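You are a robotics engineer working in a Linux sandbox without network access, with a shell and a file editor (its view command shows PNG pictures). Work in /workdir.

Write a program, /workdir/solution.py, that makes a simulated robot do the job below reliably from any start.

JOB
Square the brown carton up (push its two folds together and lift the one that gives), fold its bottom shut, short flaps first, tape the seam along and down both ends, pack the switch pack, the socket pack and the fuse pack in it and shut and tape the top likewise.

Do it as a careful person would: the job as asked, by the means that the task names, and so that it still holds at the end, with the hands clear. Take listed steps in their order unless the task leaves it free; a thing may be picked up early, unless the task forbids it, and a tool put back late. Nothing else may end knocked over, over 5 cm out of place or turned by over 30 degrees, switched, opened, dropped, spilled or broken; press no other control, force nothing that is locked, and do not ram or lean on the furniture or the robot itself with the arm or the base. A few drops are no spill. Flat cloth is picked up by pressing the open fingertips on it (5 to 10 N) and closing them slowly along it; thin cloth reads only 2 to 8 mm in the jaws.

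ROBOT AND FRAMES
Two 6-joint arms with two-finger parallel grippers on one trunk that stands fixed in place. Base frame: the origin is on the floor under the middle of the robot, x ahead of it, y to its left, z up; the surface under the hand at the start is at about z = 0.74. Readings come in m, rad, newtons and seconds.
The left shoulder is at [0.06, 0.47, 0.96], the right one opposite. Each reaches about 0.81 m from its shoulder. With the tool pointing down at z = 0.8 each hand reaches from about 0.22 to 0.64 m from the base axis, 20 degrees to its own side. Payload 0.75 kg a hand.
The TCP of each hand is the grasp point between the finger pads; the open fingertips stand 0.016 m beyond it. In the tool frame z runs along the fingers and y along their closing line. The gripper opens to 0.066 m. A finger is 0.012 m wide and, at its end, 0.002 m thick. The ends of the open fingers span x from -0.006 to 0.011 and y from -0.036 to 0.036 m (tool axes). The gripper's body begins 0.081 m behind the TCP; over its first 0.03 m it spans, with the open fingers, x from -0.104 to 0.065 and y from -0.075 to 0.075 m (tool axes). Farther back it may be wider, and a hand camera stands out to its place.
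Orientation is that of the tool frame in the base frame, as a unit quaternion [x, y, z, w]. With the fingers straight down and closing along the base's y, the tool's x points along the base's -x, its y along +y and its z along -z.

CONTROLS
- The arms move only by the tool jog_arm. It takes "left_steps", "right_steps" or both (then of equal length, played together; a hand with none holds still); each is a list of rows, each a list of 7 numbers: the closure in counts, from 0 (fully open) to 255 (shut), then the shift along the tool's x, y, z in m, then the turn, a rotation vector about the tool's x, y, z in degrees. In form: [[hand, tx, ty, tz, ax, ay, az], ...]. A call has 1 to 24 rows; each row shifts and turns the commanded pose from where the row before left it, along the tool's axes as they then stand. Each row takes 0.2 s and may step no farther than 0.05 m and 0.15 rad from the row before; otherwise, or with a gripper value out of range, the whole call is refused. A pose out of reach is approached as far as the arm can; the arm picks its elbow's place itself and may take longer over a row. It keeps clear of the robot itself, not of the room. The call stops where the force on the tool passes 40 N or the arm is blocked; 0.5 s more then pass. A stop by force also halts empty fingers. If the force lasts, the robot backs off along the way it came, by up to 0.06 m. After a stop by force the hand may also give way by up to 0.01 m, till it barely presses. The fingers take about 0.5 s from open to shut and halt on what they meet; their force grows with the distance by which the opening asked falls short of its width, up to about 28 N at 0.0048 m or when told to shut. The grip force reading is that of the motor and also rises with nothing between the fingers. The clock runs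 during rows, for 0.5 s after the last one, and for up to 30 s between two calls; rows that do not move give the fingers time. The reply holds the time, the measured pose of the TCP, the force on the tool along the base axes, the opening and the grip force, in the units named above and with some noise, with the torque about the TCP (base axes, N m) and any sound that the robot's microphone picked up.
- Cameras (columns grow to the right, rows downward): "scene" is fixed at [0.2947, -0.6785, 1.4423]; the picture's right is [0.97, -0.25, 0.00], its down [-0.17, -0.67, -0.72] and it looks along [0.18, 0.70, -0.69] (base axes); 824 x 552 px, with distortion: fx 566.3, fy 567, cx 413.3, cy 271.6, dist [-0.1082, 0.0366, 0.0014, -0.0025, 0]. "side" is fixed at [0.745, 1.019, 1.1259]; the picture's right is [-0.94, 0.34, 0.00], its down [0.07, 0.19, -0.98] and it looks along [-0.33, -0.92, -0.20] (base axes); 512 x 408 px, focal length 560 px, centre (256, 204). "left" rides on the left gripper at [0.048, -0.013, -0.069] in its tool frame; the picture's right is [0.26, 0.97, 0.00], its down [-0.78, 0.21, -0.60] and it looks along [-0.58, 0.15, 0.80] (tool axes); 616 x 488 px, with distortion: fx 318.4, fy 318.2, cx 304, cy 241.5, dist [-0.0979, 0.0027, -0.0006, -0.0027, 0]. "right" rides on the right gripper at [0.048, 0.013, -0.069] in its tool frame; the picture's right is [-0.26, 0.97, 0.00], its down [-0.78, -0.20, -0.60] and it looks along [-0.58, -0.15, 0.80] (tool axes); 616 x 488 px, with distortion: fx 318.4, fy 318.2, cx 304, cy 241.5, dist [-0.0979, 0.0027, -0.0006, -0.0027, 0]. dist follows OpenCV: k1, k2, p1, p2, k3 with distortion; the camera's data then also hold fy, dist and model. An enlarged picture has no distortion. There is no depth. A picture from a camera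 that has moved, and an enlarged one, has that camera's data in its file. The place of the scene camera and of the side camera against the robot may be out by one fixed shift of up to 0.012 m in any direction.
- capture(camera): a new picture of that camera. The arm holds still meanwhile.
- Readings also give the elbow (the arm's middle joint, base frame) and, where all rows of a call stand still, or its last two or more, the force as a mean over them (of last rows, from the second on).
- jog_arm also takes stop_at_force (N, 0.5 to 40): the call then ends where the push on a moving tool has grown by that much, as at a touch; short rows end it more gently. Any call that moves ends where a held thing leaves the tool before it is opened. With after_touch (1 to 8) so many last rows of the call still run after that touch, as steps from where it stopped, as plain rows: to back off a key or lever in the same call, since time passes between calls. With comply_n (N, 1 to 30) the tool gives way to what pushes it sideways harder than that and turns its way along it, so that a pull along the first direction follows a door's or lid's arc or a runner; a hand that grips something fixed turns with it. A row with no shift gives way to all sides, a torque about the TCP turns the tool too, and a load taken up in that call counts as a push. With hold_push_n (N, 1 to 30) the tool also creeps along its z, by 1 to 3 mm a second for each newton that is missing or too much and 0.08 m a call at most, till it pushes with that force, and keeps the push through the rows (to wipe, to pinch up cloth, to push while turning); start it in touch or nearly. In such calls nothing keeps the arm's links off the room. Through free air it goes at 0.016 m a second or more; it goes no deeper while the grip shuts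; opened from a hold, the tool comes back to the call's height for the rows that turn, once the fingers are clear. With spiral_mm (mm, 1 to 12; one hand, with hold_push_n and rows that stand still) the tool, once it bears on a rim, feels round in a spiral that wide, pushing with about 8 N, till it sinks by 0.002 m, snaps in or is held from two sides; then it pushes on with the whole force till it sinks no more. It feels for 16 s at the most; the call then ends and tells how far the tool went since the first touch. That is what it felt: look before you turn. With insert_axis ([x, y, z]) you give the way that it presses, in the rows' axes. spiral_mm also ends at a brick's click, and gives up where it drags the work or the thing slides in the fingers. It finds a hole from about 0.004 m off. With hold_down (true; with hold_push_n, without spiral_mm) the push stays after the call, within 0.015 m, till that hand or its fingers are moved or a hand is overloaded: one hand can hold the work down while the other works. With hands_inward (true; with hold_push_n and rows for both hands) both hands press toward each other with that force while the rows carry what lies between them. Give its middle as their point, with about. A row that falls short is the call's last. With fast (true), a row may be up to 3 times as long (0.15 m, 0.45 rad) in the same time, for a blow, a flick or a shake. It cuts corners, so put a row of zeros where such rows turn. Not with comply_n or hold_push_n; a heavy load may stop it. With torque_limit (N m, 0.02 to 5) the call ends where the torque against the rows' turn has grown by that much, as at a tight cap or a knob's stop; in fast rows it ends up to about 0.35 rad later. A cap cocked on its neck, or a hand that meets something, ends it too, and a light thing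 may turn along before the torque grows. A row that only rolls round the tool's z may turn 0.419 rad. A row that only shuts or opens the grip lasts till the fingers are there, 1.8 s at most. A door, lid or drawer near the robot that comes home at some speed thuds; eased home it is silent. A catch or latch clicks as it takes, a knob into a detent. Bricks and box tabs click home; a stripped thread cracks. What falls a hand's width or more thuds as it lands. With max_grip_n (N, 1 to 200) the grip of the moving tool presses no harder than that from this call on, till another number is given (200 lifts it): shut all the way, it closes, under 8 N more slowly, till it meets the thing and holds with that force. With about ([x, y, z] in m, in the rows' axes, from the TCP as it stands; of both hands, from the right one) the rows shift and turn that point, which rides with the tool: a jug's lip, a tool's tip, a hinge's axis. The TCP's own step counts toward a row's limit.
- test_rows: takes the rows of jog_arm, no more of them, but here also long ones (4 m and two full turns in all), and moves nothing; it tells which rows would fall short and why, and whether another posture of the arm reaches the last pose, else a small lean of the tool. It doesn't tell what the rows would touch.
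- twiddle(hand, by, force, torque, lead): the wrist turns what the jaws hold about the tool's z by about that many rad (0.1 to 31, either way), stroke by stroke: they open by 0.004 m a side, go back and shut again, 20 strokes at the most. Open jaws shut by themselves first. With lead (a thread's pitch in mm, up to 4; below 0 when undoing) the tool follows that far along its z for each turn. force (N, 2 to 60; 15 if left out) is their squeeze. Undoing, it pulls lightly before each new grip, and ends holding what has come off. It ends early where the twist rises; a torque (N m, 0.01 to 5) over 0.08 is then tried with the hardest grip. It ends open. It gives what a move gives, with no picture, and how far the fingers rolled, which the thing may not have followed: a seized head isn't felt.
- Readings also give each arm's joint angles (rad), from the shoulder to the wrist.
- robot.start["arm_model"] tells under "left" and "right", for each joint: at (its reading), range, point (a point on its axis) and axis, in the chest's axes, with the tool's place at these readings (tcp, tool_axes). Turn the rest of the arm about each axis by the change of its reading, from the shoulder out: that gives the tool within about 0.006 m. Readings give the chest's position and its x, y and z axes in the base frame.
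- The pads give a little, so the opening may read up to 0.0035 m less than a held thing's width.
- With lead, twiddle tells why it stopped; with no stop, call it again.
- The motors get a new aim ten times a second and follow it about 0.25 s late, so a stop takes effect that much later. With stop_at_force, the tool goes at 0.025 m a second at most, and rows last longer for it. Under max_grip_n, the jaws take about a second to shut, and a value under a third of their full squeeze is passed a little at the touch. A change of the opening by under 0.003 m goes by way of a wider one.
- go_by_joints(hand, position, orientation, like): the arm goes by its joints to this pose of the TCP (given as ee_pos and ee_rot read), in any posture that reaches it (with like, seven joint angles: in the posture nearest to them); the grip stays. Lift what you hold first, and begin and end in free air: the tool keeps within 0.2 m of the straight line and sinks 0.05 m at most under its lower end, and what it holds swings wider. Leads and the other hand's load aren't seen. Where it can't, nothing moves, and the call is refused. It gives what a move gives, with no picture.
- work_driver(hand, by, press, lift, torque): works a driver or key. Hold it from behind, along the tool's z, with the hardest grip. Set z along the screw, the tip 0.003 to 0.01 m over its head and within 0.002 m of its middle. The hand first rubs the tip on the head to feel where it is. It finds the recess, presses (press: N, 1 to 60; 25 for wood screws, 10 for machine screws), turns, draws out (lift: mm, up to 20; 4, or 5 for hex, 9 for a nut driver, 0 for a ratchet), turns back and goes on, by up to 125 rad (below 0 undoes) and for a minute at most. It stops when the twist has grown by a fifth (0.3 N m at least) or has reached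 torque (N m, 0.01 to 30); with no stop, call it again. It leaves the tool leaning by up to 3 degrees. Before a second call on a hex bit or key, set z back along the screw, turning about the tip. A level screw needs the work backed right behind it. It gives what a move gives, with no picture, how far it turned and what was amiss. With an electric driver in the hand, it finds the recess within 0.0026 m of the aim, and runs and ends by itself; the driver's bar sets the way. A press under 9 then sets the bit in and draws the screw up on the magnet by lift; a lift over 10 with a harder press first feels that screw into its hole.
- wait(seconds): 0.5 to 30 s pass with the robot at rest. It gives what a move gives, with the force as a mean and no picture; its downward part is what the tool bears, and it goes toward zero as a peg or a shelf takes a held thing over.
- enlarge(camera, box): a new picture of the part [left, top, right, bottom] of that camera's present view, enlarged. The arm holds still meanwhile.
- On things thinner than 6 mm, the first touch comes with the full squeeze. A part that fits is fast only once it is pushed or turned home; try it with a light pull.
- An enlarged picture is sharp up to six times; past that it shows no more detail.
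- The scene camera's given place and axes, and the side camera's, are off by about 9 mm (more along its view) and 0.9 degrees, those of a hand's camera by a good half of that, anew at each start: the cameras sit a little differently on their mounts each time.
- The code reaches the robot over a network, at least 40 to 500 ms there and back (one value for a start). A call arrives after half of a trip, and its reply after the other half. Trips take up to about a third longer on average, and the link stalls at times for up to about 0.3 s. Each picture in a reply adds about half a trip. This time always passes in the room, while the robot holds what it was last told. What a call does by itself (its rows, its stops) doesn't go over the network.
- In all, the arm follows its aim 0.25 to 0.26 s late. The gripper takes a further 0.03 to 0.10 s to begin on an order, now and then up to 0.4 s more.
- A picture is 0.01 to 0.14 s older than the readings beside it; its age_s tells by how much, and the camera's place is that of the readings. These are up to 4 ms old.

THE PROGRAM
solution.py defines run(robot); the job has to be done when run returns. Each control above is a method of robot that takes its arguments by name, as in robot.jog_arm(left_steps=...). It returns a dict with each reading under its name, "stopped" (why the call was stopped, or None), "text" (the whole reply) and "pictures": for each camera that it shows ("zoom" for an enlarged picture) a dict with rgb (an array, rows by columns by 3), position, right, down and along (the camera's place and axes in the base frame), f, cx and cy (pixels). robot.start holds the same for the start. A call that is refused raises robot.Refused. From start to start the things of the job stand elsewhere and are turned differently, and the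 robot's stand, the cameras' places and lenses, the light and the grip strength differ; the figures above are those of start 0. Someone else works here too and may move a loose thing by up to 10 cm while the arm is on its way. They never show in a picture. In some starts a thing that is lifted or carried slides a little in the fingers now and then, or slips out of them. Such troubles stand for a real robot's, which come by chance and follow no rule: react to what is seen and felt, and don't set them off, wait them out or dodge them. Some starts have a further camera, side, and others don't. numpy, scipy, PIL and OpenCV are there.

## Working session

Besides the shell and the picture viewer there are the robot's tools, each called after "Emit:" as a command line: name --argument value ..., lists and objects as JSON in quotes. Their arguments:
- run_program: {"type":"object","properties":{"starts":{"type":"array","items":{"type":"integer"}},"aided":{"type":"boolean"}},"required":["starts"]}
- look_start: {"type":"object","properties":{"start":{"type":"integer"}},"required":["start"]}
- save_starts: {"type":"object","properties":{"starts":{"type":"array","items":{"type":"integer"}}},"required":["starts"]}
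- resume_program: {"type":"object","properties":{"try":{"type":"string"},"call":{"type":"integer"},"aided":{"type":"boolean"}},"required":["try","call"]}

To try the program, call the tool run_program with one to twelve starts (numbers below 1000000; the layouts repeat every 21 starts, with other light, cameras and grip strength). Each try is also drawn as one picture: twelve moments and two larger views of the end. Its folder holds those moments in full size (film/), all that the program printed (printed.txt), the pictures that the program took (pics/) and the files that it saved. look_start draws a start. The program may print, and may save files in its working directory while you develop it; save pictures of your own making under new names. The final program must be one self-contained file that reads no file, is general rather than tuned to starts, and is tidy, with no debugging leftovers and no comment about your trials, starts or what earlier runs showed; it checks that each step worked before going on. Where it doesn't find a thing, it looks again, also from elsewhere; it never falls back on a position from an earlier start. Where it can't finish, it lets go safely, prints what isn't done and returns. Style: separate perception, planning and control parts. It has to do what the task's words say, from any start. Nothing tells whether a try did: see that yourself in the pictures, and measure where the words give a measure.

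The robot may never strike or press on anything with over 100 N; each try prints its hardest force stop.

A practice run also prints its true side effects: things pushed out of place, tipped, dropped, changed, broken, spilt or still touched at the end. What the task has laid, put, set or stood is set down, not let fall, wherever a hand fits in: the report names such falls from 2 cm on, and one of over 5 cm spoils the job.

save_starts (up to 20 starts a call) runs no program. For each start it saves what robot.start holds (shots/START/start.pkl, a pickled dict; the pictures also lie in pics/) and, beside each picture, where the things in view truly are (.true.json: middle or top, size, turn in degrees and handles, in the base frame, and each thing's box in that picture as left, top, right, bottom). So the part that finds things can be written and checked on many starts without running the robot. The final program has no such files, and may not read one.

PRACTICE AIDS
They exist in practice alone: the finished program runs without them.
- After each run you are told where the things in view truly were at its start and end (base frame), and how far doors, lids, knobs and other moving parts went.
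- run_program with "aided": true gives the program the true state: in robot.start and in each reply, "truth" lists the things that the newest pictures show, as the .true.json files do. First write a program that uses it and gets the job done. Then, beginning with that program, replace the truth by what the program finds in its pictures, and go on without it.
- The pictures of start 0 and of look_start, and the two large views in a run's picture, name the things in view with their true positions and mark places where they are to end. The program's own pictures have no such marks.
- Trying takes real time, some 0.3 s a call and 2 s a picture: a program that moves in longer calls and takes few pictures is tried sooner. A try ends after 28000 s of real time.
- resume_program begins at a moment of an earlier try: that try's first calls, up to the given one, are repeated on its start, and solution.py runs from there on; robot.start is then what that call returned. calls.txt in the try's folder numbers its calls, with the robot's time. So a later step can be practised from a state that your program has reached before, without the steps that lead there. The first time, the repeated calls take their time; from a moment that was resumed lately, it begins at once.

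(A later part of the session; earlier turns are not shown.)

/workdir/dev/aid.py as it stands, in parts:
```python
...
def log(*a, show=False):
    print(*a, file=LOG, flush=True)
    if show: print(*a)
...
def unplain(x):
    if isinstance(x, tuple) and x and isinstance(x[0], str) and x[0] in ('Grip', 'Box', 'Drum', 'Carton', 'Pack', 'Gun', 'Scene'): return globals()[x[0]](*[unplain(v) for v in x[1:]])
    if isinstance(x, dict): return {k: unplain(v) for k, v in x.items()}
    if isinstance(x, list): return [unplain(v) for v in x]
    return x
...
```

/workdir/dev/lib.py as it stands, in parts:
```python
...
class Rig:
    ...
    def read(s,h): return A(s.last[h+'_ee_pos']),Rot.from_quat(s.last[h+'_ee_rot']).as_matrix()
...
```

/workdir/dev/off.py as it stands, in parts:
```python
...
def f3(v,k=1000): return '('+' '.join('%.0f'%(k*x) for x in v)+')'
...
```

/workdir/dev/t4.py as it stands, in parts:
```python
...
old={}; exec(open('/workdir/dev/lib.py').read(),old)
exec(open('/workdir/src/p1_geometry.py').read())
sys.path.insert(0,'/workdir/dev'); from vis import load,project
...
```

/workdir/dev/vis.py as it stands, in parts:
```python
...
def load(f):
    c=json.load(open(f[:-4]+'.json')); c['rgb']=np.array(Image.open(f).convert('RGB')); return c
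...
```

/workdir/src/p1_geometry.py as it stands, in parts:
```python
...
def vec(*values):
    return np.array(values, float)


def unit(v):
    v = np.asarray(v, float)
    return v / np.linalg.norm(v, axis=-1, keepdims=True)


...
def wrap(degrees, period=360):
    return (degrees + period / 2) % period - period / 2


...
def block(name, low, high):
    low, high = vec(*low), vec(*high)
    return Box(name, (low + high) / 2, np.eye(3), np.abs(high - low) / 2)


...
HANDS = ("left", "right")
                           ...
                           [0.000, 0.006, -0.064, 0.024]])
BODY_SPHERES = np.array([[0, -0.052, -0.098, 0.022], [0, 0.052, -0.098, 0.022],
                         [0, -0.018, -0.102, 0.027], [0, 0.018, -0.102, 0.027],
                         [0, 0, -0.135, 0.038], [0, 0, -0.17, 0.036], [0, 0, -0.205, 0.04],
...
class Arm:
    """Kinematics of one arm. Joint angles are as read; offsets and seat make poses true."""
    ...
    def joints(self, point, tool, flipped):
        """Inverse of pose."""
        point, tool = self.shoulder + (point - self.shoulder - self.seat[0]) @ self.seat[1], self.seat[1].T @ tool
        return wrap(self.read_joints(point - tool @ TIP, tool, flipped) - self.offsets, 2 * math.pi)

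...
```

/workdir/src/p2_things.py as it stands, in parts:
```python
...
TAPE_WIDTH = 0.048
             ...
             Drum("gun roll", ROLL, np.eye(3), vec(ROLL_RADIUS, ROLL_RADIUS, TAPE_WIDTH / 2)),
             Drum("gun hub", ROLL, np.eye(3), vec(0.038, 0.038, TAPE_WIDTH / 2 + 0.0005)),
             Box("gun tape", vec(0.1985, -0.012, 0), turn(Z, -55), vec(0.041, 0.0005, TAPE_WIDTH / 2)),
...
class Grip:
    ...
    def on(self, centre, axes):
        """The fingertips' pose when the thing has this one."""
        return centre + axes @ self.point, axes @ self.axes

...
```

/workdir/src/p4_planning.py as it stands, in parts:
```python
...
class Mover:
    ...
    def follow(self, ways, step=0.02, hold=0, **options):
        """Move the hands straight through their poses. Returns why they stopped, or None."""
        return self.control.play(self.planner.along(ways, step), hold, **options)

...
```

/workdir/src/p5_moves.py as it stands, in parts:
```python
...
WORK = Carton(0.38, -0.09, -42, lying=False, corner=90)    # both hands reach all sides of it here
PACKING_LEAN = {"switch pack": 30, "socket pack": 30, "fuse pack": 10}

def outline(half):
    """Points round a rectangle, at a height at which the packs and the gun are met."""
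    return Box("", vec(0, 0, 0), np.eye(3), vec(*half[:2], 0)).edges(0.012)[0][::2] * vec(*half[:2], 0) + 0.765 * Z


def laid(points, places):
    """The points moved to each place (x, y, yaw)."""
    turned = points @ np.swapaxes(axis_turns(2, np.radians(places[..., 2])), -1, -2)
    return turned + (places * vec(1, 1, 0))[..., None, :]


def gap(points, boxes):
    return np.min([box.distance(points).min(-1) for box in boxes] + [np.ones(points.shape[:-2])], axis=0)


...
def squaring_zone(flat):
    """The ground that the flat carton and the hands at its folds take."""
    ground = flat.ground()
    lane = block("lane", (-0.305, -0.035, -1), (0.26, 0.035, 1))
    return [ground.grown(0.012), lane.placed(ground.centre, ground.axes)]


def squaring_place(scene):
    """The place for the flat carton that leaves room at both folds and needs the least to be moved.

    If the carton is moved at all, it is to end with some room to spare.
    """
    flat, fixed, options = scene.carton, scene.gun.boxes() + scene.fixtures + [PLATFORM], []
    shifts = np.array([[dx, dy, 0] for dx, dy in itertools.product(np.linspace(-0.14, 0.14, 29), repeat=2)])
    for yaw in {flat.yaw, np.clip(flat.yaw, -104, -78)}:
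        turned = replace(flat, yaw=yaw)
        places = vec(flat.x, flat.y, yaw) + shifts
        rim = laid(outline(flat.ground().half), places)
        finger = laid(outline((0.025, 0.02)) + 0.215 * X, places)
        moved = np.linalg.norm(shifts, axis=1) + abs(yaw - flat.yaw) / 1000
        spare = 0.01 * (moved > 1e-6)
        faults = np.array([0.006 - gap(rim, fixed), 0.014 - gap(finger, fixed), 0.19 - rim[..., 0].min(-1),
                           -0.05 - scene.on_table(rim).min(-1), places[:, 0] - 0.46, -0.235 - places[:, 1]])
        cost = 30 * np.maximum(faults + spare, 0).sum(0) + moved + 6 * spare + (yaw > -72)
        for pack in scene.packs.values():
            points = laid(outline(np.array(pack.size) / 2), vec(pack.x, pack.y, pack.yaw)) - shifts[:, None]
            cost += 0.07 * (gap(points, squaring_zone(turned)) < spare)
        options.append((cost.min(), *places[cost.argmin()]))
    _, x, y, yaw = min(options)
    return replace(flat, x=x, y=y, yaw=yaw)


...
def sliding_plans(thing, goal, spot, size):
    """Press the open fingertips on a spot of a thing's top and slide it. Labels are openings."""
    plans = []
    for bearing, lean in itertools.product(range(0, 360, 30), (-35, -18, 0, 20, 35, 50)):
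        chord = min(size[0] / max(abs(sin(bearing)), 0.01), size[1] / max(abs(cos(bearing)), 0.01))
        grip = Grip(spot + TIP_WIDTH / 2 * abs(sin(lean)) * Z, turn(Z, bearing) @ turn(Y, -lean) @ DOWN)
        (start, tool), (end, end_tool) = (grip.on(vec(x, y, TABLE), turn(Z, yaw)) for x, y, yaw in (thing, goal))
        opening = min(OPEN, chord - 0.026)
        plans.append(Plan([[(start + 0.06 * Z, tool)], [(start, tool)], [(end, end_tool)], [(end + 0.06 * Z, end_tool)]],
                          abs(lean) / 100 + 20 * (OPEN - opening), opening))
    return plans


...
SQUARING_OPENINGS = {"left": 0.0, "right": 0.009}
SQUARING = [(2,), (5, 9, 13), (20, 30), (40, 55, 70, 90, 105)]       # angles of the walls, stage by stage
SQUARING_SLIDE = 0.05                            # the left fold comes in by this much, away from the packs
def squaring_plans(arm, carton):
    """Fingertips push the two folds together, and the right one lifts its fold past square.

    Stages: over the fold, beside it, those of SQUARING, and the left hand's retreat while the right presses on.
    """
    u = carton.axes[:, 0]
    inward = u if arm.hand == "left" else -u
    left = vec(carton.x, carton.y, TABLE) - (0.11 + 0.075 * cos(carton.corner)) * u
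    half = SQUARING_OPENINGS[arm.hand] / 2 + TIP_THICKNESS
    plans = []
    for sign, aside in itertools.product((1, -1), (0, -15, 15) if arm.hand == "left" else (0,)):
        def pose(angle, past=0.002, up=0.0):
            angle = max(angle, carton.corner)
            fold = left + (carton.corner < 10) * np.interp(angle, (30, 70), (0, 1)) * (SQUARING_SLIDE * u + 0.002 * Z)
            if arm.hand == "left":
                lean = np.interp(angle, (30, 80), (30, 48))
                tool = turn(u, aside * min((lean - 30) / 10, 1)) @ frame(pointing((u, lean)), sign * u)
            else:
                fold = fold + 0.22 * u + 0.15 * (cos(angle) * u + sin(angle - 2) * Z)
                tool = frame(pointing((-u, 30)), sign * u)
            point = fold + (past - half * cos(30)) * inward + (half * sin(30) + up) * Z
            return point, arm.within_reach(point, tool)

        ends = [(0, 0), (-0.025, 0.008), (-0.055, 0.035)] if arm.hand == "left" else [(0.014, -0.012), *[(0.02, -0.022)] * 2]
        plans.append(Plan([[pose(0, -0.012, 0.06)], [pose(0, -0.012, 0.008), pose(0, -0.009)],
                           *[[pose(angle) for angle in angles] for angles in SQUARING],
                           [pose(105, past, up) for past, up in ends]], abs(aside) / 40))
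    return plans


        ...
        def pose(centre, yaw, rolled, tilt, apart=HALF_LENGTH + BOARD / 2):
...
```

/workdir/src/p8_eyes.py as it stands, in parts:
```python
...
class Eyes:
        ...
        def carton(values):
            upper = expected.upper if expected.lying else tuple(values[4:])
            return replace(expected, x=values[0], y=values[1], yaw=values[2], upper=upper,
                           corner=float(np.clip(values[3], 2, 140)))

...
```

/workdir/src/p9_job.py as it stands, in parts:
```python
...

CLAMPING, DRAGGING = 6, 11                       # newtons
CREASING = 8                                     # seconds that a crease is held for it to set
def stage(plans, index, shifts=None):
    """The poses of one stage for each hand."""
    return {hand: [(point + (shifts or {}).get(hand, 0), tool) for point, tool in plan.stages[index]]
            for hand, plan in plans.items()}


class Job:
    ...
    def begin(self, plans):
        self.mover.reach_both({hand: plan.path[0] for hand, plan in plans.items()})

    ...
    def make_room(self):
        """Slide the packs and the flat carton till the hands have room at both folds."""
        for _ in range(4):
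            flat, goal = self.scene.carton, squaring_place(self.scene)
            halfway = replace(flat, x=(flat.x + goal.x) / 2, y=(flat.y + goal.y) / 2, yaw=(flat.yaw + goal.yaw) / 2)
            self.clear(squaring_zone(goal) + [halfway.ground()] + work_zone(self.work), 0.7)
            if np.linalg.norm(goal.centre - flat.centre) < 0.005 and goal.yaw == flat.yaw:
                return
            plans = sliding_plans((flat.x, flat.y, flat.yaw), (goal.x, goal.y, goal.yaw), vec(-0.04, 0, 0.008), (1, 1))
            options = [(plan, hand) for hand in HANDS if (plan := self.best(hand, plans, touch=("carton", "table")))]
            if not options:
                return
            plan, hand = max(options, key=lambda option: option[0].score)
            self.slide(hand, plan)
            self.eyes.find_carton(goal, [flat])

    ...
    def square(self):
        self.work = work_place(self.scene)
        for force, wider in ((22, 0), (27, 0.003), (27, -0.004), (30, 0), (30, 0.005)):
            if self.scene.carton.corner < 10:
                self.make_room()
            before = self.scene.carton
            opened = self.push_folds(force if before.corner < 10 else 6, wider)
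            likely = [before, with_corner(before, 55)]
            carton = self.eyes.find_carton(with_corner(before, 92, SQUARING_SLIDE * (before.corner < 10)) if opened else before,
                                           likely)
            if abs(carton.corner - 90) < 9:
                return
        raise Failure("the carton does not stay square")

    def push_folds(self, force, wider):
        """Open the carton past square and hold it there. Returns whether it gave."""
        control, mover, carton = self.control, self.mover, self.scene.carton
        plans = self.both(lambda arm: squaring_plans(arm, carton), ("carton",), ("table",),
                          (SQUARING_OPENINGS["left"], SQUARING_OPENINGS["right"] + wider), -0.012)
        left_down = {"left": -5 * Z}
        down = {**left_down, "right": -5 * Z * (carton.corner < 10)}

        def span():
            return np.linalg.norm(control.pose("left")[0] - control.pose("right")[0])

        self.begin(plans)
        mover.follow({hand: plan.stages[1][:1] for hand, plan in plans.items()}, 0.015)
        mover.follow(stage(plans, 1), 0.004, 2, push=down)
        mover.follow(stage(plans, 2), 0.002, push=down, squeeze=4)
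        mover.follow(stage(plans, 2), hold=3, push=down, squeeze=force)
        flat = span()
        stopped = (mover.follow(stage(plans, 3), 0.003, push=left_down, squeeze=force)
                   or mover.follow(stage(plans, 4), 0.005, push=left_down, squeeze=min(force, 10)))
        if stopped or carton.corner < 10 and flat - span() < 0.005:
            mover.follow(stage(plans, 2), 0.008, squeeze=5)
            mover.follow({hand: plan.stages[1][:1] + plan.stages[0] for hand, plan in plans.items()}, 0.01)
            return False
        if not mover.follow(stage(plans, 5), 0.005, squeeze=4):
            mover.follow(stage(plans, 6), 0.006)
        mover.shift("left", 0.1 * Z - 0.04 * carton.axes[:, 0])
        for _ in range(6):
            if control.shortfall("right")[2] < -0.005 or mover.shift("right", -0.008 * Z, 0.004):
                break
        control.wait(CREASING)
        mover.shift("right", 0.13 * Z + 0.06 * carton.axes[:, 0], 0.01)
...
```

View /workdir/runs/063_start11/film.png

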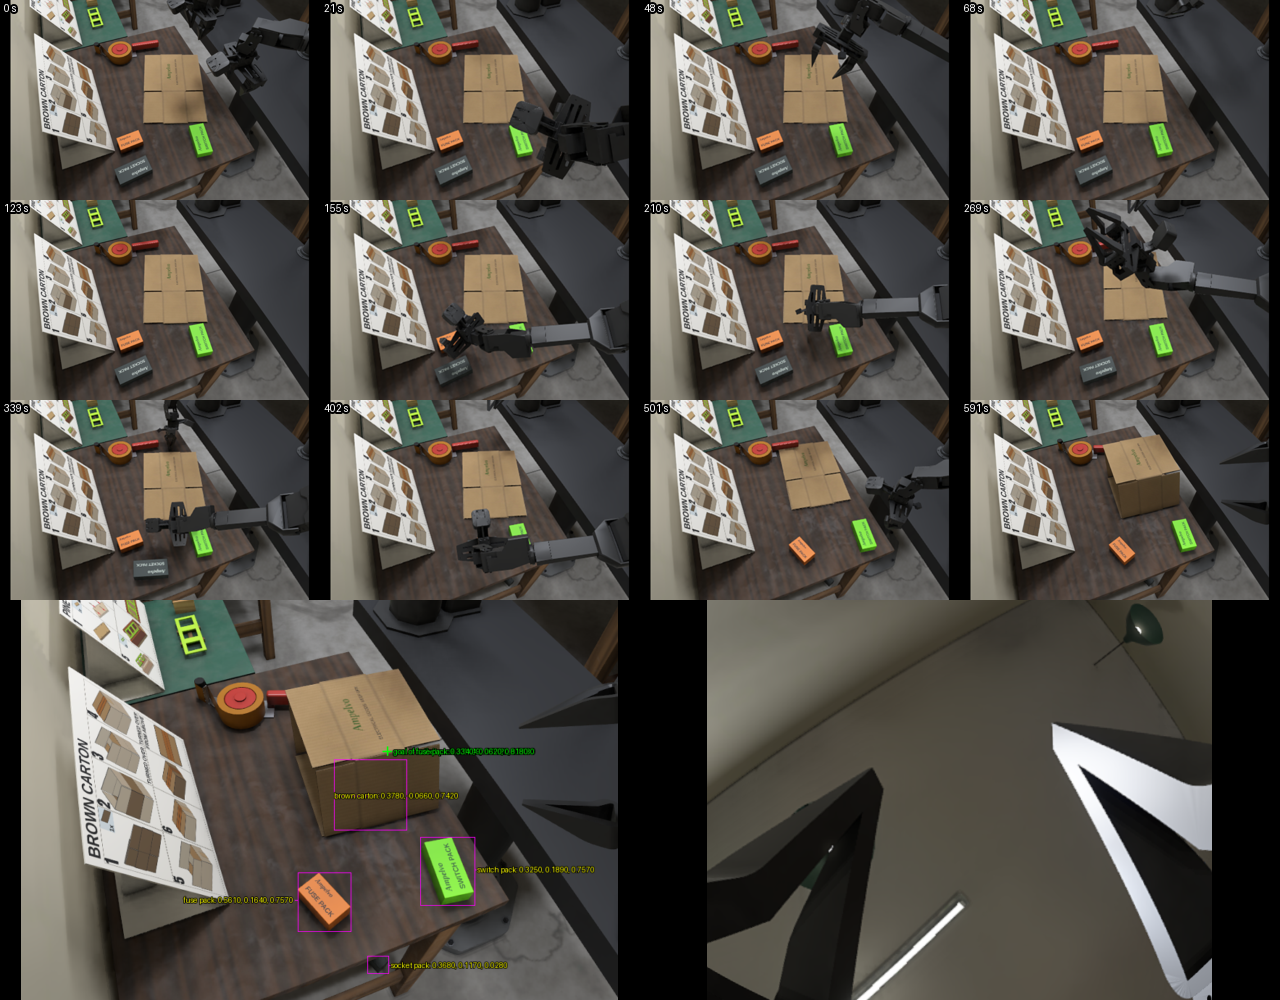

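```bash
cd /workdir; cat > dev/slides.py <<'E'
exec(open('/workdir/dev/off.py').read())
import re
for run in sys.argv[1:]:
    J=pickle.load(open(f'/workdir/runs/{run}/joints.pkl','rb')); L=open(f'/workdir/runs/{run}/log.txt').read().splitlines()
    st=pickle.load(open(f'/workdir/runs/{run}/state1.pkl','rb')); arms={h:Arm(h) for h in HANDS}
    for h in HANDS: a=arms[h]; a.offsets,a.seat,a.camera,_=st['arms'][h]
    S=[int(l.split()[0]) for l in L if ' jog_ slide:' in l]; lines={int(l.split()[0]):int(re.search(r'slide:(\d+)',l)[1]) for l in L if ' jog_ slide:' in l}
    ln=sorted(set(lines.values())); Q={j[5]:j for j in J}; sees=sorted(glob.glob(f'/workdir/runs/{run}/see*pkl'))
    print(run)
    for n in S:
        if lines[n]!=ln[1]: continue
        m=max(k for k in range(n,n+4) if lines.get(k)==ln[2]); h=Q[n][0]; p0,T=arms[h].pose(Q[n][1]); p1,T1=arms[h].pose(Q[m][1])
        f=next((s for s in sees if int(s.split('see')[-1][:3])>m),None)
        if not f: continue
        d=pickle.load(open(f,'rb')); e=unplain(d['args'])[0]; g=unplain(d['got']); way=unit((p1-p0)*vec(1,1,0))
        print(n,h[0],getattr(e,'name','carton')[:6],f3(p0),'d',f3(p1-p0),'lean %.0f'%np.degrees(np.arccos(-T[2,2])),'z.way %.2f y.way %.2f x.z %.2f'%(T[:,2]@way,T[:,1]@way,T[2,0]),'F',f3(Q[n][3],1),f3(Q[m][3],1),'miss',g and f3([g.x-e.x,g.y-e.y])+' %.0f'%wrap(g.yaw-e.yaw,180))
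E
OMP_NUM_THREADS=1 python3 dev/slides.py 063_start11 063_start3 063_start16 063_start19 060_start4 060_start19
```

```text
063_start11
46 l fuse p (666 88 778) d (-82 11 -3) lean 50 z.way -0.50 y.way -0.76 x.z -0.77 F (-8 4 16) (-3 2 14) miss (76 -20) 30
54 l fuse p (666 90 778) d (-91 17 -22) lean 50 z.way -0.54 y.way -0.72 x.z -0.77 F (-7 2 15) (-3 1 3) miss (77 -29) 29
61 l fuse p (665 89 778) d (-90 16 -23) lean 51 z.way -0.53 y.way -0.73 x.z -0.77 F (-4 2 15) (-2 0 4) miss (76 -20) 30
88 l fuse p (668 86 778) d (-89 34 -22) lean 50 z.way -0.62 y.way -0.59 x.z -0.77 F (-3 2 16) (12 -5 -0) miss (75 -26) 29
99 l fuse p (668 92 777) d (-88 34 -21) lean 50 z.way -0.62 y.way -0.59 x.z -0.77 F (-3 1 15) (5 -2 3) miss (76 -31) 30
110 l fuse p (667 87 778) d (-86 37 -23) lean 50 z.way -0.64 y.way -0.57 x.z -0.77 F (-5 1 15) (12 -5 -0) miss (74 -29) 29
132 l fuse p (668 89 778) d (-158 144 -19) lean 50 z.way -0.74 y.way -0.27 x.z -0.77 F (-7 2 16) (-0 -1 4) miss (150 -136) 75
144 l fuse p (664 89 777) d (-90 68 0) lean 35 z.way -0.56 y.way 0.16 x.z -0.57 F (-2 1 19) (-3 -3 14) miss (-5 0) 3
186 l switch (422 175 773) d (-88 14 -0) lean 0 z.way 0.00 y.way -0.50 x.z 0.01 F (-4 3 18) (10 -5 8) miss (0 -0) 0
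195 r carton (394 -141 752) d (-6 44 1) lean 0 z.way -0.00 y.way 0.97 x.z -0.00 F (-3 -3 26) (0 -12 21) miss (4 1) 4
063_start3
46 l switch (392 196 774) d (-89 13 0) lean 0 z.way 0.00 y.way 0.96 x.z -0.00 F (-0 -0 20) (8 -6 8) miss (-2 -2) 3
55 r fuse p (631 -76 778) d (-28 71 -3) lean 50 z.way 0.34 y.way 0.90 x.z -0.77 F (-3 -2 16) (-5 -6 14) miss (14 -64) 1
64 r fuse p (629 -79 778) d (-27 74 -3) lean 50 z.way 0.36 y.way 0.88 x.z -0.77 F (-6 -2 15) (-6 -5 13) miss (11 -63) 1
73 r fuse p (624 -81 777) d (-6 64 0) lean 35 z.way 0.41 y.way 0.71 x.z -0.58 F (2 0 20) (-7 -12 16) miss (-7 1) 1
81 r carton (443 -57 753) d (-3 28 0) lean 18 z.way 0.31 y.way 0.03 x.z 0.31 F (-5 -7 23) (-2 -13 20) miss (6 -3) -1
91 l fuse p (602 -11 779) d (3 86 -22) lean 51 z.way -0.29 y.way 0.93 x.z -0.77 F (-3 2 16) (2 -4 2) miss (-1 -59) -0
98 l fuse p (602 -10 779) d (8 74 -0) lean 50 z.way -0.25 y.way 0.95 x.z -0.77 F (-6 6 15) (5 -6 10) miss (0 -60) 0
105 l fuse p (603 -11 779) d (2 86 -23) lean 51 z.way -0.31 y.way 0.92 x.z -0.77 F (-6 6 14) (2 -4 1) miss (0 -59) 0
126 l fuse p (604 -7 779) d (6 76 -0) lean 51 z.way -0.26 y.way 0.94 x.z -0.77 F (-2 2 16) (6 -7 10) miss (0 -60) -15
133 l fuse p (601 -10 779) d (9 77 -0) lean 51 z.way -0.24 y.way 0.95 x.z -0.77 F (-6 5 16) (6 -7 11) miss (-0 -65) -16
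140 l fuse p (603 -15 779) d (7 78 -1) lean 51 z.way -0.27 y.way 0.94 x.z -0.77 F (1 -1 14) (2 -2 11) miss (0 -55) -14
148 l carton (427 -53 754) d (-3 35 0) lean 20 z.way -0.28 y.way 0.61 x.z -0.34 F (-10 16 23) (5 -13 12) miss (-5 2) -2
158 l fuse p (604 -8 779) d (7 75 -0) lean 51 z.way -0.25 y.way 0.95 x.z -0.77 F (-4 6 16) (5 -6 12) miss (-0 -60) -15
166 l fuse p (602 -8 779) d (8 75 -1) lean 50 z.way -0.24 y.way 0.95 x.z -0.77 F (2 -2 14) (7 -7 10) miss (-0 -60) -15
173 l fuse p (603 -8 779) d (6 76 -0) lean 51 z.way -0.26 y.way 0.94 x.z -0.77 F (-4 4 15) (7 -7 10) miss (-0 -60) -15
195 l fuse p (600 -9 779) d (2 102 -25) lean 50 z.way -0.31 y.way 0.92 x.z -0.77 F (-2 5 17) (4 -4 1) miss (0 -79) -16
202 l fuse p (603 -15 779) d (-0 103 -25) lean 51 z.way -0.34 y.way 0.90 x.z -0.77 F (-5 5 17) (2 -2 1) miss (-1 -70) -15
209 l fuse p (602 -8 779) d (-1 102 -25) lean 51 z.way -0.34 y.way 0.90 x.z -0.77 F (-4 6 15) (4 -4 0) miss (1 -81) -15
216 l carton (422 -47 753) d (6 24 0) lean 18 z.way -0.28 y.way -0.47 x.z 0.31 F (-2 2 23) (4 -13 12) miss (2 1) -1
226 l fuse p (603 -15 779) d (21 76 -3) lean 51 z.way -0.13 y.way 0.99 x.z -0.77 F (-2 4 16) (-4 4 14) miss (-21 -55) -25
233 l fuse p (596 -9 779) d (24 78 -0) lean 51 z.way -0.04 y.way 1.00 x.z -0.77 F (-2 4 17) (7 -9 10) miss (-15 -56) -15
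240 l fuse p (596 -4 779) d (23 77 -0) lean 50 z.way -0.04 y.way 1.00 x.z -0.77 F (0 0 15) (7 -7 10) miss (-14 -65) -15
261 l fuse p (596 -12 779) d (9 78 -1) lean 50 z.way -0.19 y.way 0.97 x.z -0.77 F (-4 3 16) (4 -4 9) miss (-1 -53) 1
269 l fuse p (597 -4 779) d (9 76 -0) lean 51 z.way -0.18 y.way 0.97 x.z -0.77 F (-2 2 16) (6 -5 10) miss (-0 -60) -1
276 l fuse p (596 -2 779) d (7 74 -0) lean 51 z.way -0.20 y.way 0.97 x.z -0.77 F (2 -1 16) (6 -7 10) miss (0 -60) 0
283 r carton (423 -52 754) d (12 36 0) lean 20 z.way 0.35 y.way -0.02 x.z -0.35 F (-3 -4 25) (-5 -14 21) miss (7 -1) -1
292 l fuse p (595 -2 779) d (26 78 -3) lean 50 z.way -0.03 y.way 1.00 x.z -0.77 F (-2 2 16) (9 -8 8) miss (-17 -63) -11
300 l fuse p (594 -6 779) d (17 84 -3) lean 50 z.way -0.06 y.way 1.00 x.z -0.77 F (4 -4 14) (10 -11 6) miss (-20 -63) -10
308 l fuse p (591 5 779) d (21 79 -3) lean 51 z.way 0.06 y.way 1.00 x.z -0.77 F (-5 6 17) (6 -6 10) miss (-20 -54) 2
330 l switch (301 208 774) d (133 25 -1) lean 0 z.way -0.00 y.way 0.53 x.z 0.00 F (-2 3 24) (-12 2 20) miss (2 3) -1
338 r carton (423 -57 752) d (-10 36 0) lean 0 z.way -0.00 y.way 0.47 x.z -0.00 F (3 4 22) (-1 -13 18) miss (-5 4) 0
348 r carton (396 -11 752) d (-8 -2 0) lean 0 z.way -0.00 y.way 0.89 x.z -0.00 F (0 1 25) (1 -8 14) miss (2 3) 7
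358 r carton (380 -8 752) d (3 4 -0) lean 0 z.way 0.01 y.way -0.44 x.z -0.01 F (-6 -8 21) (-9 -9 18) miss (2 -3) 5
063_start16
47 l switch (239 70 774) d (19 45 0) lean 0 z.way 0.00 y.way 0.52 x.z 0.00 F (-5 6 19) (2 -8 10) miss (-13 4) 28
54 l socket (392 75 777) d (57 36 0) lean 0 z.way 0.00 y.way 0.93 x.z 0.00 F (-1 1 20) (-9 -1 15) miss (5 -3) 0
63 r fuse p (599 -175 780) d (-69 186 -31) lean 51 z.way -0.58 y.way 0.66 x.z -0.77 F (-4 -4 16) (-1 -2 3) miss (44 -177) -44
71 r fuse p (597 -174 780) d (-69 186 -32) lean 50 z.way -0.58 y.way 0.66 x.z -0.77 F (-2 -2 17) (-6 -10 4) miss (45 -179) -44
79 r fuse p (597 -172 780) d (-69 186 -32) lean 50 z.way -0.57 y.way 0.68 x.z -0.77 F (-5 -4 17) (-6 -9 4) miss (45 -179) -45
88 r carton (306 -172 753) d (5 3 0) lean 0 z.way 0.00 y.way -0.57 x.z -0.00 F (-7 -9 34) (6 6 0) miss (-45 -6) -1
99 r fuse p (594 -172 778) d (-50 175 0) lean 35 z.way -0.40 y.way -0.73 x.z 0.57 F (-9 -6 19) (-2 -9 16) miss (-2 4) -1
107 r carton (311 -168 753) d (5 1 1) lean 0 z.way 0.00 y.way -0.22 x.z 0.00 F (-6 -5 32) (4 6 1) miss (-25 -8) -0
117 r carton (317 -167 753) d (17 12 0) lean 0 z.way 0.00 y.way -0.54 x.z 0.00 F (-5 -4 31) (-12 -8 27) miss (-3 4) -0
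063_start19
46 r fuse p (629 -89 780) d (-108 145 -34) lean 51 z.way -0.31 y.way 0.91 x.z -0.77 F (0 0 15) (-6 -11 6) miss (90 -150) -30
53 r fuse p (631 -90 780) d (-108 144 -34) lean 50 z.way -0.32 y.way 0.91 x.z -0.77 F (-1 1 16) (-6 -12 6) miss (89 -150) -30
63 r fuse p (630 -90 780) d (-108 144 -34) lean 51 z.way -0.32 y.way 0.91 x.z -0.77 F (-5 -5 16) (-5 -11 6) miss (90 -150) -30Traceback (most recent call last):
  File "/workdir/dev/slides.py", line 4, in <module>
    J=pickle.load(open(f'/workdir/runs/{run}/joints.pkl','rb')); L=open(f'/workdir/runs/{run}/log.txt').read().splitlines()
                  ~~~~^^^^^^^^^^^^^^^^^^^^^^^^^^^^^^^^^^^^^^^^
FileNotFoundError: [Errno 2] No such file or directory: '/workdir/runs/060_start4/joints.pkl'
```

```bash
cd /workdir; for s in 3 16 19; do echo == $s; grep "push_folds" runs/063_start$s/log.txt | grep -v "begin:" | cut -c1-150 | sed 's/jog_ push_folds://; s/<square//' | head -44; done
```

```text
== 3
112 t312 1944 L4(414 138 750) F(-4 2 4) w0 R4(464 -260 757) F(-10 -3 16) w10 | (437 -55 746) y-83 h-0 u0 c2 (0 0 0 0)
113 t314 1945 L6(413 138 741) F(-10 9 15) w0 R6(468 -258 757) F(-14 -5 28) w10 | (437 -55 746) y-83 h-0 u0 c2 (0 0 0 0)
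114 t316 1946 L6(416 132 740) F(-9 15 14) w0 R6(471 -245 758) F(-2 -5 26) w10 | (437 -55 746) y-83 h-0 u0 c2 (0 0 0 0)
115 t318 1947 L4(390 90 745) F(-3 4 1) w0 R4(451 -208 762) F(-3 -8 21) w10 | (438 -85 747) y-77 h-0 u-1 c2 (0 0 0 0)
116 t320 1949 L11(390 89 746) F(-3 1 -1) w0 R11(427 -194 774) F(3 0 -5) w10 | (439 -86 746) y-77 h-0 u-1 c2 (0 0 0 0)
117 t323 1950 L10(404 104 744) F(2 -2 -0) w0 R10(443 -205 813) F(-0 -2 -6) w10 | (439 -87 746) y-77 h-0 u0 c2 (0 0 0 0)
118 t326 1952 L10(409 111 743) F(2 -2 -1) w0 R10(456 -226 760) F(-11 -1 26) w9 | (439 -87 746) y-77 h-0 u0 c2 (0 0 0 0)
119 t328 1953 L8(412 138 798) F(-1 -0 -6) w0 R8(461 -260 803) F(-2 0 -5) w10 | (439 -87 746) y-77 h-0 u0 c2 (0 0 0 0)
180 t467 1944 L4(400 148 748) F(-5 4 4) w0 R4(465 -247 757) F(-10 -4 11) w12 | (433 -44 746) y-80 h-0 u-0 c2 (0 0 0 0)
181 t469 1945 L6(398 146 740) F(-13 13 18) w0 R6(471 -245 757) F(-14 -4 29) w12 | (433 -44 746) y-80 h-0 u-0 c2 (0 0 0 0)
182 t471 1946 L6(402 141 740) F(-14 20 20) w0 R6(473 -234 758) F(-8 -7 26) w12 | (433 -44 746) y-80 h-0 u-0 c2 (0 0 0 0)
183 t472 1947 L4(385 101 747) F(-2 6 2) w0 R4(452 -189 763) F(2 -9 21) w12 | (437 -73 747) y-77 h-0 u-1 c2 (0 0 0 0)
184 t475 1949 L11(379 94 749) F(-4 3 -3) w0 R11(421 -170 775) F(5 4 -5) w12 | (436 -78 747) y-76 h-0 u-1 c2 (0 0 0 0)
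185 t478 1950 L10(394 114 745) F(-1 -0 1) w0 R10(444 -194 813) F(-2 -1 -6) w12 | (436 -78 746) y-76 h-0 u0 c2 (0 0 0 0)
186 t481 1952 L10(398 118 744) F(1 -2 0) w0 R10(460 -216 761) F(-11 -2 24) w11 | (436 -78 746) y-76 h-0 u0 c2 (0 0 0 0)
187 t483 1953 L8(399 145 799) F(-2 -0 -5) w0 R8(465 -251 803) F(-2 -0 -5) w12 | (436 -78 746) y-76 h-0 u0 c2 (0 0 0 0)
247 t633 1944 L4(405 143 749) F(-5 4 5) w0 R4(489 -246 757) F(-7 1 7) w4 | (448 -47 746) y-77 h-0 u0 c2 (0 0 0 0)
248 t635 1945 L6(403 142 740) F(-11 11 17) w0 R6(494 -245 756) F(-9 -3 23) w3 | (448 -47 746) y-77 h-0 u0 c2 (0 0 0 0)
249 t637 1946 L6(408 135 741) F(-12 17 17) w0 R6(499 -244 756) F(-5 -10 22) w4 | (448 -47 746) y-77 h-0 u0 c2 (0 0 0 0)
250 t638 1947 L4(391 102 745) F(-4 11 0) w0 R4(469 -188 759) F(-1 -9 20) w4 | (445 -70 747) y-76 h-0 u-1 c2 (0 0 0 0)
251 t641 1949 L11(388 86 752) F(2 -1 -3) w0 R11(439 -166 773) F(6 3 -6) w4 | (438 -88 748) y-77 h-0 u-2 c2 (0 0 0 0)
252 t644 1950 L10(397 105 746) F(-2 -0 2) w0 R10(464 -193 813) F(1 -0 -5) w4 | (438 -88 746) y-77 h-0 u0 c2 (0 0 0 0)
253 t647 1952 L10(403 112 746) F(3 -2 1) w0 R10(482 -219 759) F(-13 -3 21) w4 | (438 -88 746) y-77 h-0 u0 c2 (0 0 0 0)
254 t649 1953 L8(402 139 801) F(-1 0 -5) w0 R8(486 -252 802) F(-2 0 -5) w4 | (438 -88 746) y-77 h-0 u0 c2 (0 0 0 0)
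316 t796 1944 L4(403 142 749) F(-5 4 5) w0 R4(480 -244 758) F(-10 -1 11) w9 | (440 -52 746) y-77 h-0 u0 c2 (0 0 0 0)
317 t798 1945 L6(402 142 740) F(-8 10 16) w0 R6(483 -244 758) F(-12 -4 26) w9 | (440 -52 746) y-77 h-0 u0 c2 (0 0 0 0)
318 t800 1946 L6(408 135 740) F(-11 14 14) w0 R6(487 -241 757) F(-9 -10 26) w9 | (440 -52 746) y-77 h-0 u0 c2 (0 0 0 0)
319 t801 1947 L4(389 102 745) F(-4 14 0) w0 R4(466 -196 762) F(4 -13 21) w10 | (441 -72 747) y-72 h-0 u-1 c2 (0 0 0 0)
320 t804 1949 L11(383 84 751) F(0 1 -3) w0 R11(427 -162 775) F(3 2 -6) w10 | (438 -89 748) y-71 h-0 u-2 c2 (0 0 0 0)
321 t807 1950 L10(397 109 745) F(1 0 1) w0 R10(457 -195 812) F(-0 -1 -6) w10 | (439 -88 746) y-72 h-0 u0 c2 (0 0 0 0)
322 t810 1952 L10(402 114 744) F(3 -3 -1) w0 R10(475 -219 759) F(-12 -3 21) w10 | (439 -88 746) y-72 h-0 u0 c2 (0 0 0 0)
323 t812 1953 L8(402 142 799) F(-1 -1 -6) w0 R8(479 -254 802) F(-1 0 -5) w10 | (439 -88 746) y-72 h-0 u0 c2 (0 0 0 0)
367 t909 1944 L4(333 139 749) F(-4 4 5) w0 R4(458 -245 757) F(-9 -4 9) w14 | (397 -44 746) y-72 h-0 u0 c2 (0 0 0 0)
368 t911 1945 L6(334 139 741) F(-13 16 25) w0 R6(463 -243 756) F(-13 -7 24) w14 | (397 -44 746) y-72 h-0 u0 c2 (0 0 0 0)
369 t913 1946 L6(335 133 745) F(2 -4 1) w14 R6(464 -242 757) F(1 1 1) w14 | (397 -44 746) y-72 h-0 u0 c2 (0 0 0 0)
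369 ['push_folds:1946', 'square'] STOP stopped in row 4 (left hand): the force on the tool passed its limit at 40 N (the readings are from after the 
370 t914 1947 L5(333 95 760) F(-2 4 3) w0 R5(413 -167 757) F(6 -1 10) w14 | (379 12 746) y-78 h-0 u-0 c2 (0 0 0 0)
371 t917 1949 L11(334 92 762) F(1 -0 -0) w0 R11(403 -158 782) F(8 3 -6) w14 | (379 12 746) y-79 h-0 u0 c2 (0 0 0 0)
372 t920 1950 L10(338 110 751) F(1 -3 4) w0 R10(432 -187 820) F(0 0 -6) w14 | (379 12 746) y-79 h-0 u0 c2 (0 0 0 0)
373 t923 1952 L9(339 113 750) F(-2 -2 3) w0 R9(449 -211 759) F(-11 -2 10) w14 | (379 13 746) y-80 h-0 u-0 c2 (0 0 0 0)
374 t925 1953 L8(335 142 804) F(-1 -0 -5) w0 R8(459 -243 811) F(-2 1 -5) w14 | (374 23 746) y-82 h-0 u-0 c2 (0 0 0 0)
== 16
127 t359 1944 L4(323 6 751) F(-4 5 4) w0 R4(349 -395 750) F(-3 0 4) w10 | (340 -191 746) y-85 h-0 u0 c2 (0 -0 0 0)
128 t361 1945 L6(323 7 740) F(-10 15 16) w0 R6(351 -394 745) F(-7 -2 20) w10 | (340 -191 746) y-85 h-0 u0 c2 (0 -0 0 0)
129 t363 1946 L6(327 -2 740) F(-7 16 12) w0 R6(348 -381 745) F(5 -5 6) w10 | (340 -188 746) y-85 h-0 u0 c2 (0 -0 0 0)
130 t364 1947 L4(326 -5 741) F(-4 25 7) w0 R4(348 -379 746) F(5 -20 6) w7 | (340 -189 746) y-85 h-0 u0 c2 (0 -0 0 0)
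131 t367 1949 L11(326 -5 741) F(-5 28 5) w0 R11(346 -376 773) F(5 -21 -3) w7 | (339 -188 760) y-85 h-0 u0 c12 (0 -0 0 0)
132 t370 1950 L10(326 -6 740) F(-5 17 6) w0 R10(349 -362 816) F(-1 -11 -1) w9 | (340 -181 782) y-85 h-0 u0 c30 (0 -0 0 0)
133 t376 1955 L24(325 -60 748) F(1 0 2) w0 R24(342 -297 891) F(-0 -3 -3) w10 | (336 -174 824) y-84 h-0 u-2 c89 (0 -0 0 0)
134 t379 1955 L12(335 -55 747) F(0 5 2) w0 R12(341 -248 887) F(-6 -11 1) w9 | (341 -166 828) y-87 h-0 u-3 c121 (0 -0 0 0)
135 t383 1956 L15(322 1 775) F(5 -7 -7) w0 R15(337 -223 869) F(-1 -1 6) w10 | (336 -145 807) y-85 h-0 u0 c123 (-0 -0 0 0)
136 t385 jog_ shift:844<push_folds L6(322 40 875) F(5 -6 -4) w0 | (336 -145 807) y-85 h-0 u0 c123 (-0 -0 0 0)
137 t386 jog_ shift:844<push_folds R2(337 -218 865) F(0 2 9) w10 | (336 -143 805) y-85 h-0 u0 c125 (-0 -0 0 0)
138 t387 jog_ shift:844<push_folds R2(335 -221 854) F(-2 1 6) w10 | (336 -152 799) y-85 h-0 u0 c132 (-0 -0 0 0)
139 t388 jog_ shift:844<push_folds R2(337 -220 848) F(0 2 9) w10 | (337 -155 797) y-85 h-0 u0 c135 (-0 -0 0 0)
140 t389 jog_ shift:844<push_folds R2(338 -220 847) F(-5 -5 23) w11 | (337 -155 797) y-85 h-0 u0 c135 (-0 -0 0 0)
141 t398 wait push_folds:1961 L0(321 42 876) F(2 -4 -3) w0 R0(339 -220 847) F(-4 -4 21) w11 | (337 -154 797) y-85 h-0 u0 c135 (-0 -0 0 0)
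142 t402 jog_ shift:844<push_folds R15(342 -284 969) F(2 0 -5) w10 | (340 -199 819) y-86 h-0 u0 c92 (-0 -0 0 0)
== 19
75 t252 1944 L4(357 36 750) F(-5 4 4) w0 R4(377 -363 750) F(-5 -0 3) w10 | (368 -164 746) y-87 h-0 u0 c2 (0 -0 0 0)
76 t254 1945 L6(356 36 740) F(-8 12 13) w0 R6(378 -363 743) F(-5 -4 13) w9 | (368 -164 746) y-87 h-0 u0 c2 (0 -0 0 0)
77 t256 1946 L6(359 26 741) F(-6 13 12) w0 R6(377 -356 743) F(2 -9 9) w10 | (368 -164 746) y-87 h-0 u0 c2 (0 -0 0 0)
78 t258 1947 L4(355 21 741) F(-2 23 5) w0 R4(375 -351 743) F(-0 -22 4) w8 | (365 -166 746) y-87 h-0 u-0 c2 (0 -0 0 0)
79 t261 1949 L11(355 21 741) F(-1 21 6) w0 R11(376 -348 772) F(4 -22 -2) w7 | (365 -165 760) y-87 h-0 u-0 c13 (0 -0 0 0)
80 t264 1950 L10(355 21 740) F(-4 13 5) w0 R10(377 -332 816) F(-0 -11 -1) w9 | (366 -156 782) y-86 h-0 u0 c30 (0 -0 0 0)
81 t269 1955 L24(356 -30 747) F(1 -0 2) w0 R24(370 -266 890) F(-7 -6 3) w10 | (363 -149 823) y-86 h-0 u-2 c88 (0 -0 0 0)
82 t273 1955 L12(366 -23 746) F(1 5 3) w0 R12(371 -218 886) F(-7 -11 0) w9 | (370 -135 824) y-88 h-0 u-3 c115 (0 -0 0 0)
83 t277 1956 L15(354 31 775) F(5 -6 -6) w0 R15(368 -192 869) F(1 0 6) w10 | (365 -118 808) y-86 h-0 u0 c121 (-0 -0 0 0)
84 t279 jog_ shift:844<push_folds L6(353 70 875) F(6 -5 -5) w0 | (365 -118 808) y-86 h-0 u0 c122 (-0 -0 0 0)
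85 t280 jog_ shift:844<push_folds R2(367 -187 866) F(1 3 9) w11 | (365 -116 806) y-86 h-0 u0 c124 (-0 -0 0 0)
86 t281 jog_ shift:844<push_folds R2(365 -187 856) F(1 3 6) w10 | (365 -123 801) y-86 h-0 u0 c130 (-0 -0 0 0)
87 t282 jog_ shift:844<push_folds R2(365 -188 848) F(1 2 7) w10 | (366 -128 797) y-87 h-0 u-0 c135 (-0 -0 0 0)
88 t284 jog_ shift:844<push_folds R2(367 -187 847) F(-4 -3 17) w11 | (366 -128 797) y-87 h-0 u-0 c135 (-0 -0 0 0)
89 t292 wait push_folds:1961 L0(352 71 876) F(4 -3 -4) w0 R0(367 -187 847) F(-4 -2 16) w11 | (366 -128 797) y-87 h-0 u-0 c135 (-0 0 0 0)
90 t296 jog_ shift:844<push_folds R15(370 -252 967) F(-2 0 -5) w10 | (368 -174 819) y-87 h-0 u0 c93 (-0 0 0 0)
```

```bash
cd /workdir
python3 - <<'E'
p='src/p1_geometry.py'; s=open(p).read()
s=s.replace('''BODY_SPHERES = np.array([[0, -0.052, -0.098, 0.022], [0, 0.052, -0.098, 0.022],
''','''BODY_SPHERES = np.array([[0, -0.07, -0.088, 0.013], [0, 0.07, -0.088, 0.013],
                         [0, -0.052, -0.098, 0.022], [0, 0.052, -0.098, 0.022],
''')
open(p,'w').write(s)
p='src/p2_things.py'; s=open(p).read()
s=s.replace("vec(0.038, 0.038, TAPE_WIDTH / 2 + 0.0005))","vec(0.038, 0.038, TAPE_WIDTH / 2 + 0.0005))")
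open(p,'w').write(s)
p='src/p5_moves.py'; s=open(p).read()
s=s.replace('lane = block("lane", (-0.305, -0.035, -1), (0.26, 0.035, 1))','lane = block("lane", (-LANE, -0.022, -1), (LANE, 0.022, 1))')
s=s.replace('''PACKING_LEAN = {''','''LANE = 0.33                                      # how far from the flat carton's middle the hands reach out low
PACKING_LEAN = {''')
s=s.replace("finger = laid(outline((0.025, 0.02)) + 0.215 * X, places)","lane = laid(outline((LANE, 0.015)), places)")
s=s.replace("0.014 - gap(finger, fixed)","0.012 - gap(lane, fixed)")
s=s.replace("for yaw in {flat.yaw, np.clip(flat.yaw, -104, -78)}:","for yaw in {flat.yaw, -78, -90, -102}:")
s=s.replace("(-35, -18, 0, 20, 35, 50)","(-36, -27, -15, 0, 15, 27, 36)")
s=s.replace("[pose(0, -0.012, 0.008), pose(0, -0.009)],\n                           *[[pose(angle) for angle in angles] for angles in SQUARING],",
            "[pose(0, -0.012, 0.008), pose(0, -0.008, 0.002)],\n                           [pose(0, up=0.0015), pose(0)], *[[pose(angle) for angle in angles] for angles in SQUARING],")
s=s.replace("SQUARING = [(2,), (5, 9, 13), (20, 30), (40, 55, 70, 90, 105)]       #","SQUARING = [(5, 9, 13), (20, 30), (40, 55, 70, 90, 105)]     #")
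s=s.replace("Stages: over the fold, beside it, those of SQUARING, and the left hand's retreat while the right presses on.","Stages: over the fold, beside it, against it, those of SQUARING, and the left hand's retreat.")
open(p,'w').write(s)
p='src/p9_job.py'; s=open(p).read()
s=s.replace("CLAMPING, DRAGGING = 6, 11 ","CLAMPING, DRAGGING = 6, 9  ").replace("vec(-0.04, 0, 0.008), (1, 1))","vec(-0.04, 0, 0.0125), (1, 1))")
old=s[s.index("        left_down = {"):s.index("        if stopped or carton.corner < 10 and flat")]
new='''        left_down = {"left": -4 * Z}
        down = {**left_down, "right": -4 * Z * (carton.corner < 10)}
        above, beside, touching, seated = ({hand: [plan.stages[index][k]] for hand, plan in plans.items()}
                                           for index, k in ((1, 0), (1, 1), (2, 0), (2, 1)))

        def span():
            return np.linalg.norm(control.pose("left")[0] - control.pose("right")[0])

        self.begin(plans)
        mover.follow(above, 0.015)
        mover.follow(beside, 0.003)
        stopped = (mover.follow(touching, 0.002, squeeze=3) or mover.follow(seated, hold=2, push=down, squeeze=4)
                   or mover.follow(seated, hold=3, push=down, squeeze=force))
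        flat = span()
        stopped = (stopped or mover.follow(stage(plans, 3), 0.003, push=left_down, squeeze=force)
                   or mover.follow(stage(plans, 4), 0.005, push=left_down, squeeze=min(force, 10)))
'''
s=s.replace(old,new)
s=s.replace('''            mover.follow(stage(plans, 2), 0.008, squeeze=5)
            mover.follow({hand: plan.stages[1][:1] + plan.stages[0] for hand, plan in plans.items()}, 0.01)
''','''            mover.follow(above, 0.005)
            mover.follow(stage(plans, 0), 0.015)
''')
s=s.replace('''SQUARING_OPENINGS["right"] + wider), -0.012)''','''SQUARING_OPENINGS["right"] + wider), -0.005)''')
s=s.replace("((22, 0), (27, 0.003), (27, -0.004), (30, 0), (30, 0.005))","((22, 0), (25, 0.003), (25, -0.003), (28, 0), (28, 0.005), (28, -0.005), (28, 0.002))")
open(p,'w').write(s)
E
cat > dev/mall.sh <<'E'
#!/bin/bash
cd /workdir; export OMP_NUM_THREADS=1
python3 dev/mock.py 0 1 2 3 4 5 6 7 8 9 > /tmp/m1.txt 2>&1 & python3 dev/mock.py 10 11 12 13 14 15 16 17 18 19 > /tmp/m2.txt 2>&1; wait
cat /tmp/m1.txt /tmp/m2.txt | python3 -c "
import sys,re
for part in sys.stdin.read().split('== layout ')[1:]:
    L=part.splitlines(); print(L[0],'slides',sum('slide l' in l or 'slide r' in l for l in L),L[-1][:150])
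"
E
chmod +x dev/mall.sh; time dev/mall.sh
```

```text
0 slides 3 FAILED fold the bottom shut the hands cannot both reach their places ['<module>', 'fold_bottom', 'swing', 'both', 'g', 'pair']
1 slides 3 FAILED fold the bottom shut the hands cannot both reach their places ['<module>', 'fold_bottom', 'swing', 'both', 'g', 'pair']
2 slides 1 FAILED fold the bottom shut the hands cannot both reach their places ['<module>', 'fold_bottom', 'swing', 'both', 'g', 'pair']
3 slides 4 FAILED fold the bottom shut the hands cannot both reach their places ['<module>', 'fold_bottom', 'swing', 'both', 'g', 'pair']
4 slides 2 FAILED fold the bottom shut the hands cannot both reach their places ['<module>', 'fold_bottom', 'swing', 'both', 'g', 'pair']
5 slides 0 FAILED fold the bottom shut the hands cannot both reach their places ['<module>', 'fold_bottom', 'swing', 'both', 'g', 'pair']
6 slides 1 FAILED fold the bottom shut the hands cannot both reach their places ['<module>', 'fold_bottom', 'swing', 'both', 'g', 'pair']
7 slides 1 FAILED fold the bottom shut the hands cannot both reach their places ['<module>', 'fold_bottom', 'swing', 'both', 'g', 'pair']
8 slides 2 FAILED fold the bottom shut the hands cannot both reach their places ['<module>', 'fold_bottom', 'swing', 'both', 'g', 'pair']
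9 slides 4 FAILED fold the bottom shut the hands cannot both reach their places ['<module>', 'fold_bottom', 'swing', 'both', 'g', 'pair']
10 slides 3 FAILED fold the bottom shut the hands cannot both reach their places ['<module>', 'fold_bottom', 'swing', 'both', 'g', 'pair']
11 slides 1 FAILED fold the bottom shut the hands cannot both reach their places ['<module>', 'fold_bottom', 'swing', 'both', 'g', 'pair']
12 slides 2 FAILED fold the bottom shut the hands cannot both reach their places ['<module>', 'fold_bottom', 'swing', 'both', 'g', 'pair']
13 slides 3 FAILED fold the bottom shut the hands cannot both reach their places ['<module>', 'fold_bottom', 'swing', 'both', 'g', 'pair']
14 slides 2 FAILED fold the bottom shut the hands cannot both reach their places ['<module>', 'fold_bottom', 'swing', 'both', 'g', 'pair']
15 slides 2 FAILED fold the bottom shut the hands cannot both reach their places ['<module>', 'fold_bottom', 'swing', 'both', 'g', 'pair']
16 slides 5 FAILED fold the bottom shut the hands cannot both reach their places ['<module>', 'fold_bottom', 'swing', 'both', 'g', 'pair']
17 slides 2 FAILED fold the bottom shut the hands cannot both reach their places ['<module>', 'fold_bottom', 'swing', 'both', 'g', 'pair']
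18 slides 2 FAILED fold the bottom shut the hands cannot both reach their places ['<module>', 'fold_bottom', 'swing', 'both', 'g', 'pair']
19 slides 2 FAILED fold the bottom shut the hands cannot both reach their places ['<module>', 'fold_bottom', 'swing', 'both', 'g', 'pair']
real	1m53.311s
user	2m59.499s
sys	0m28.661s
```

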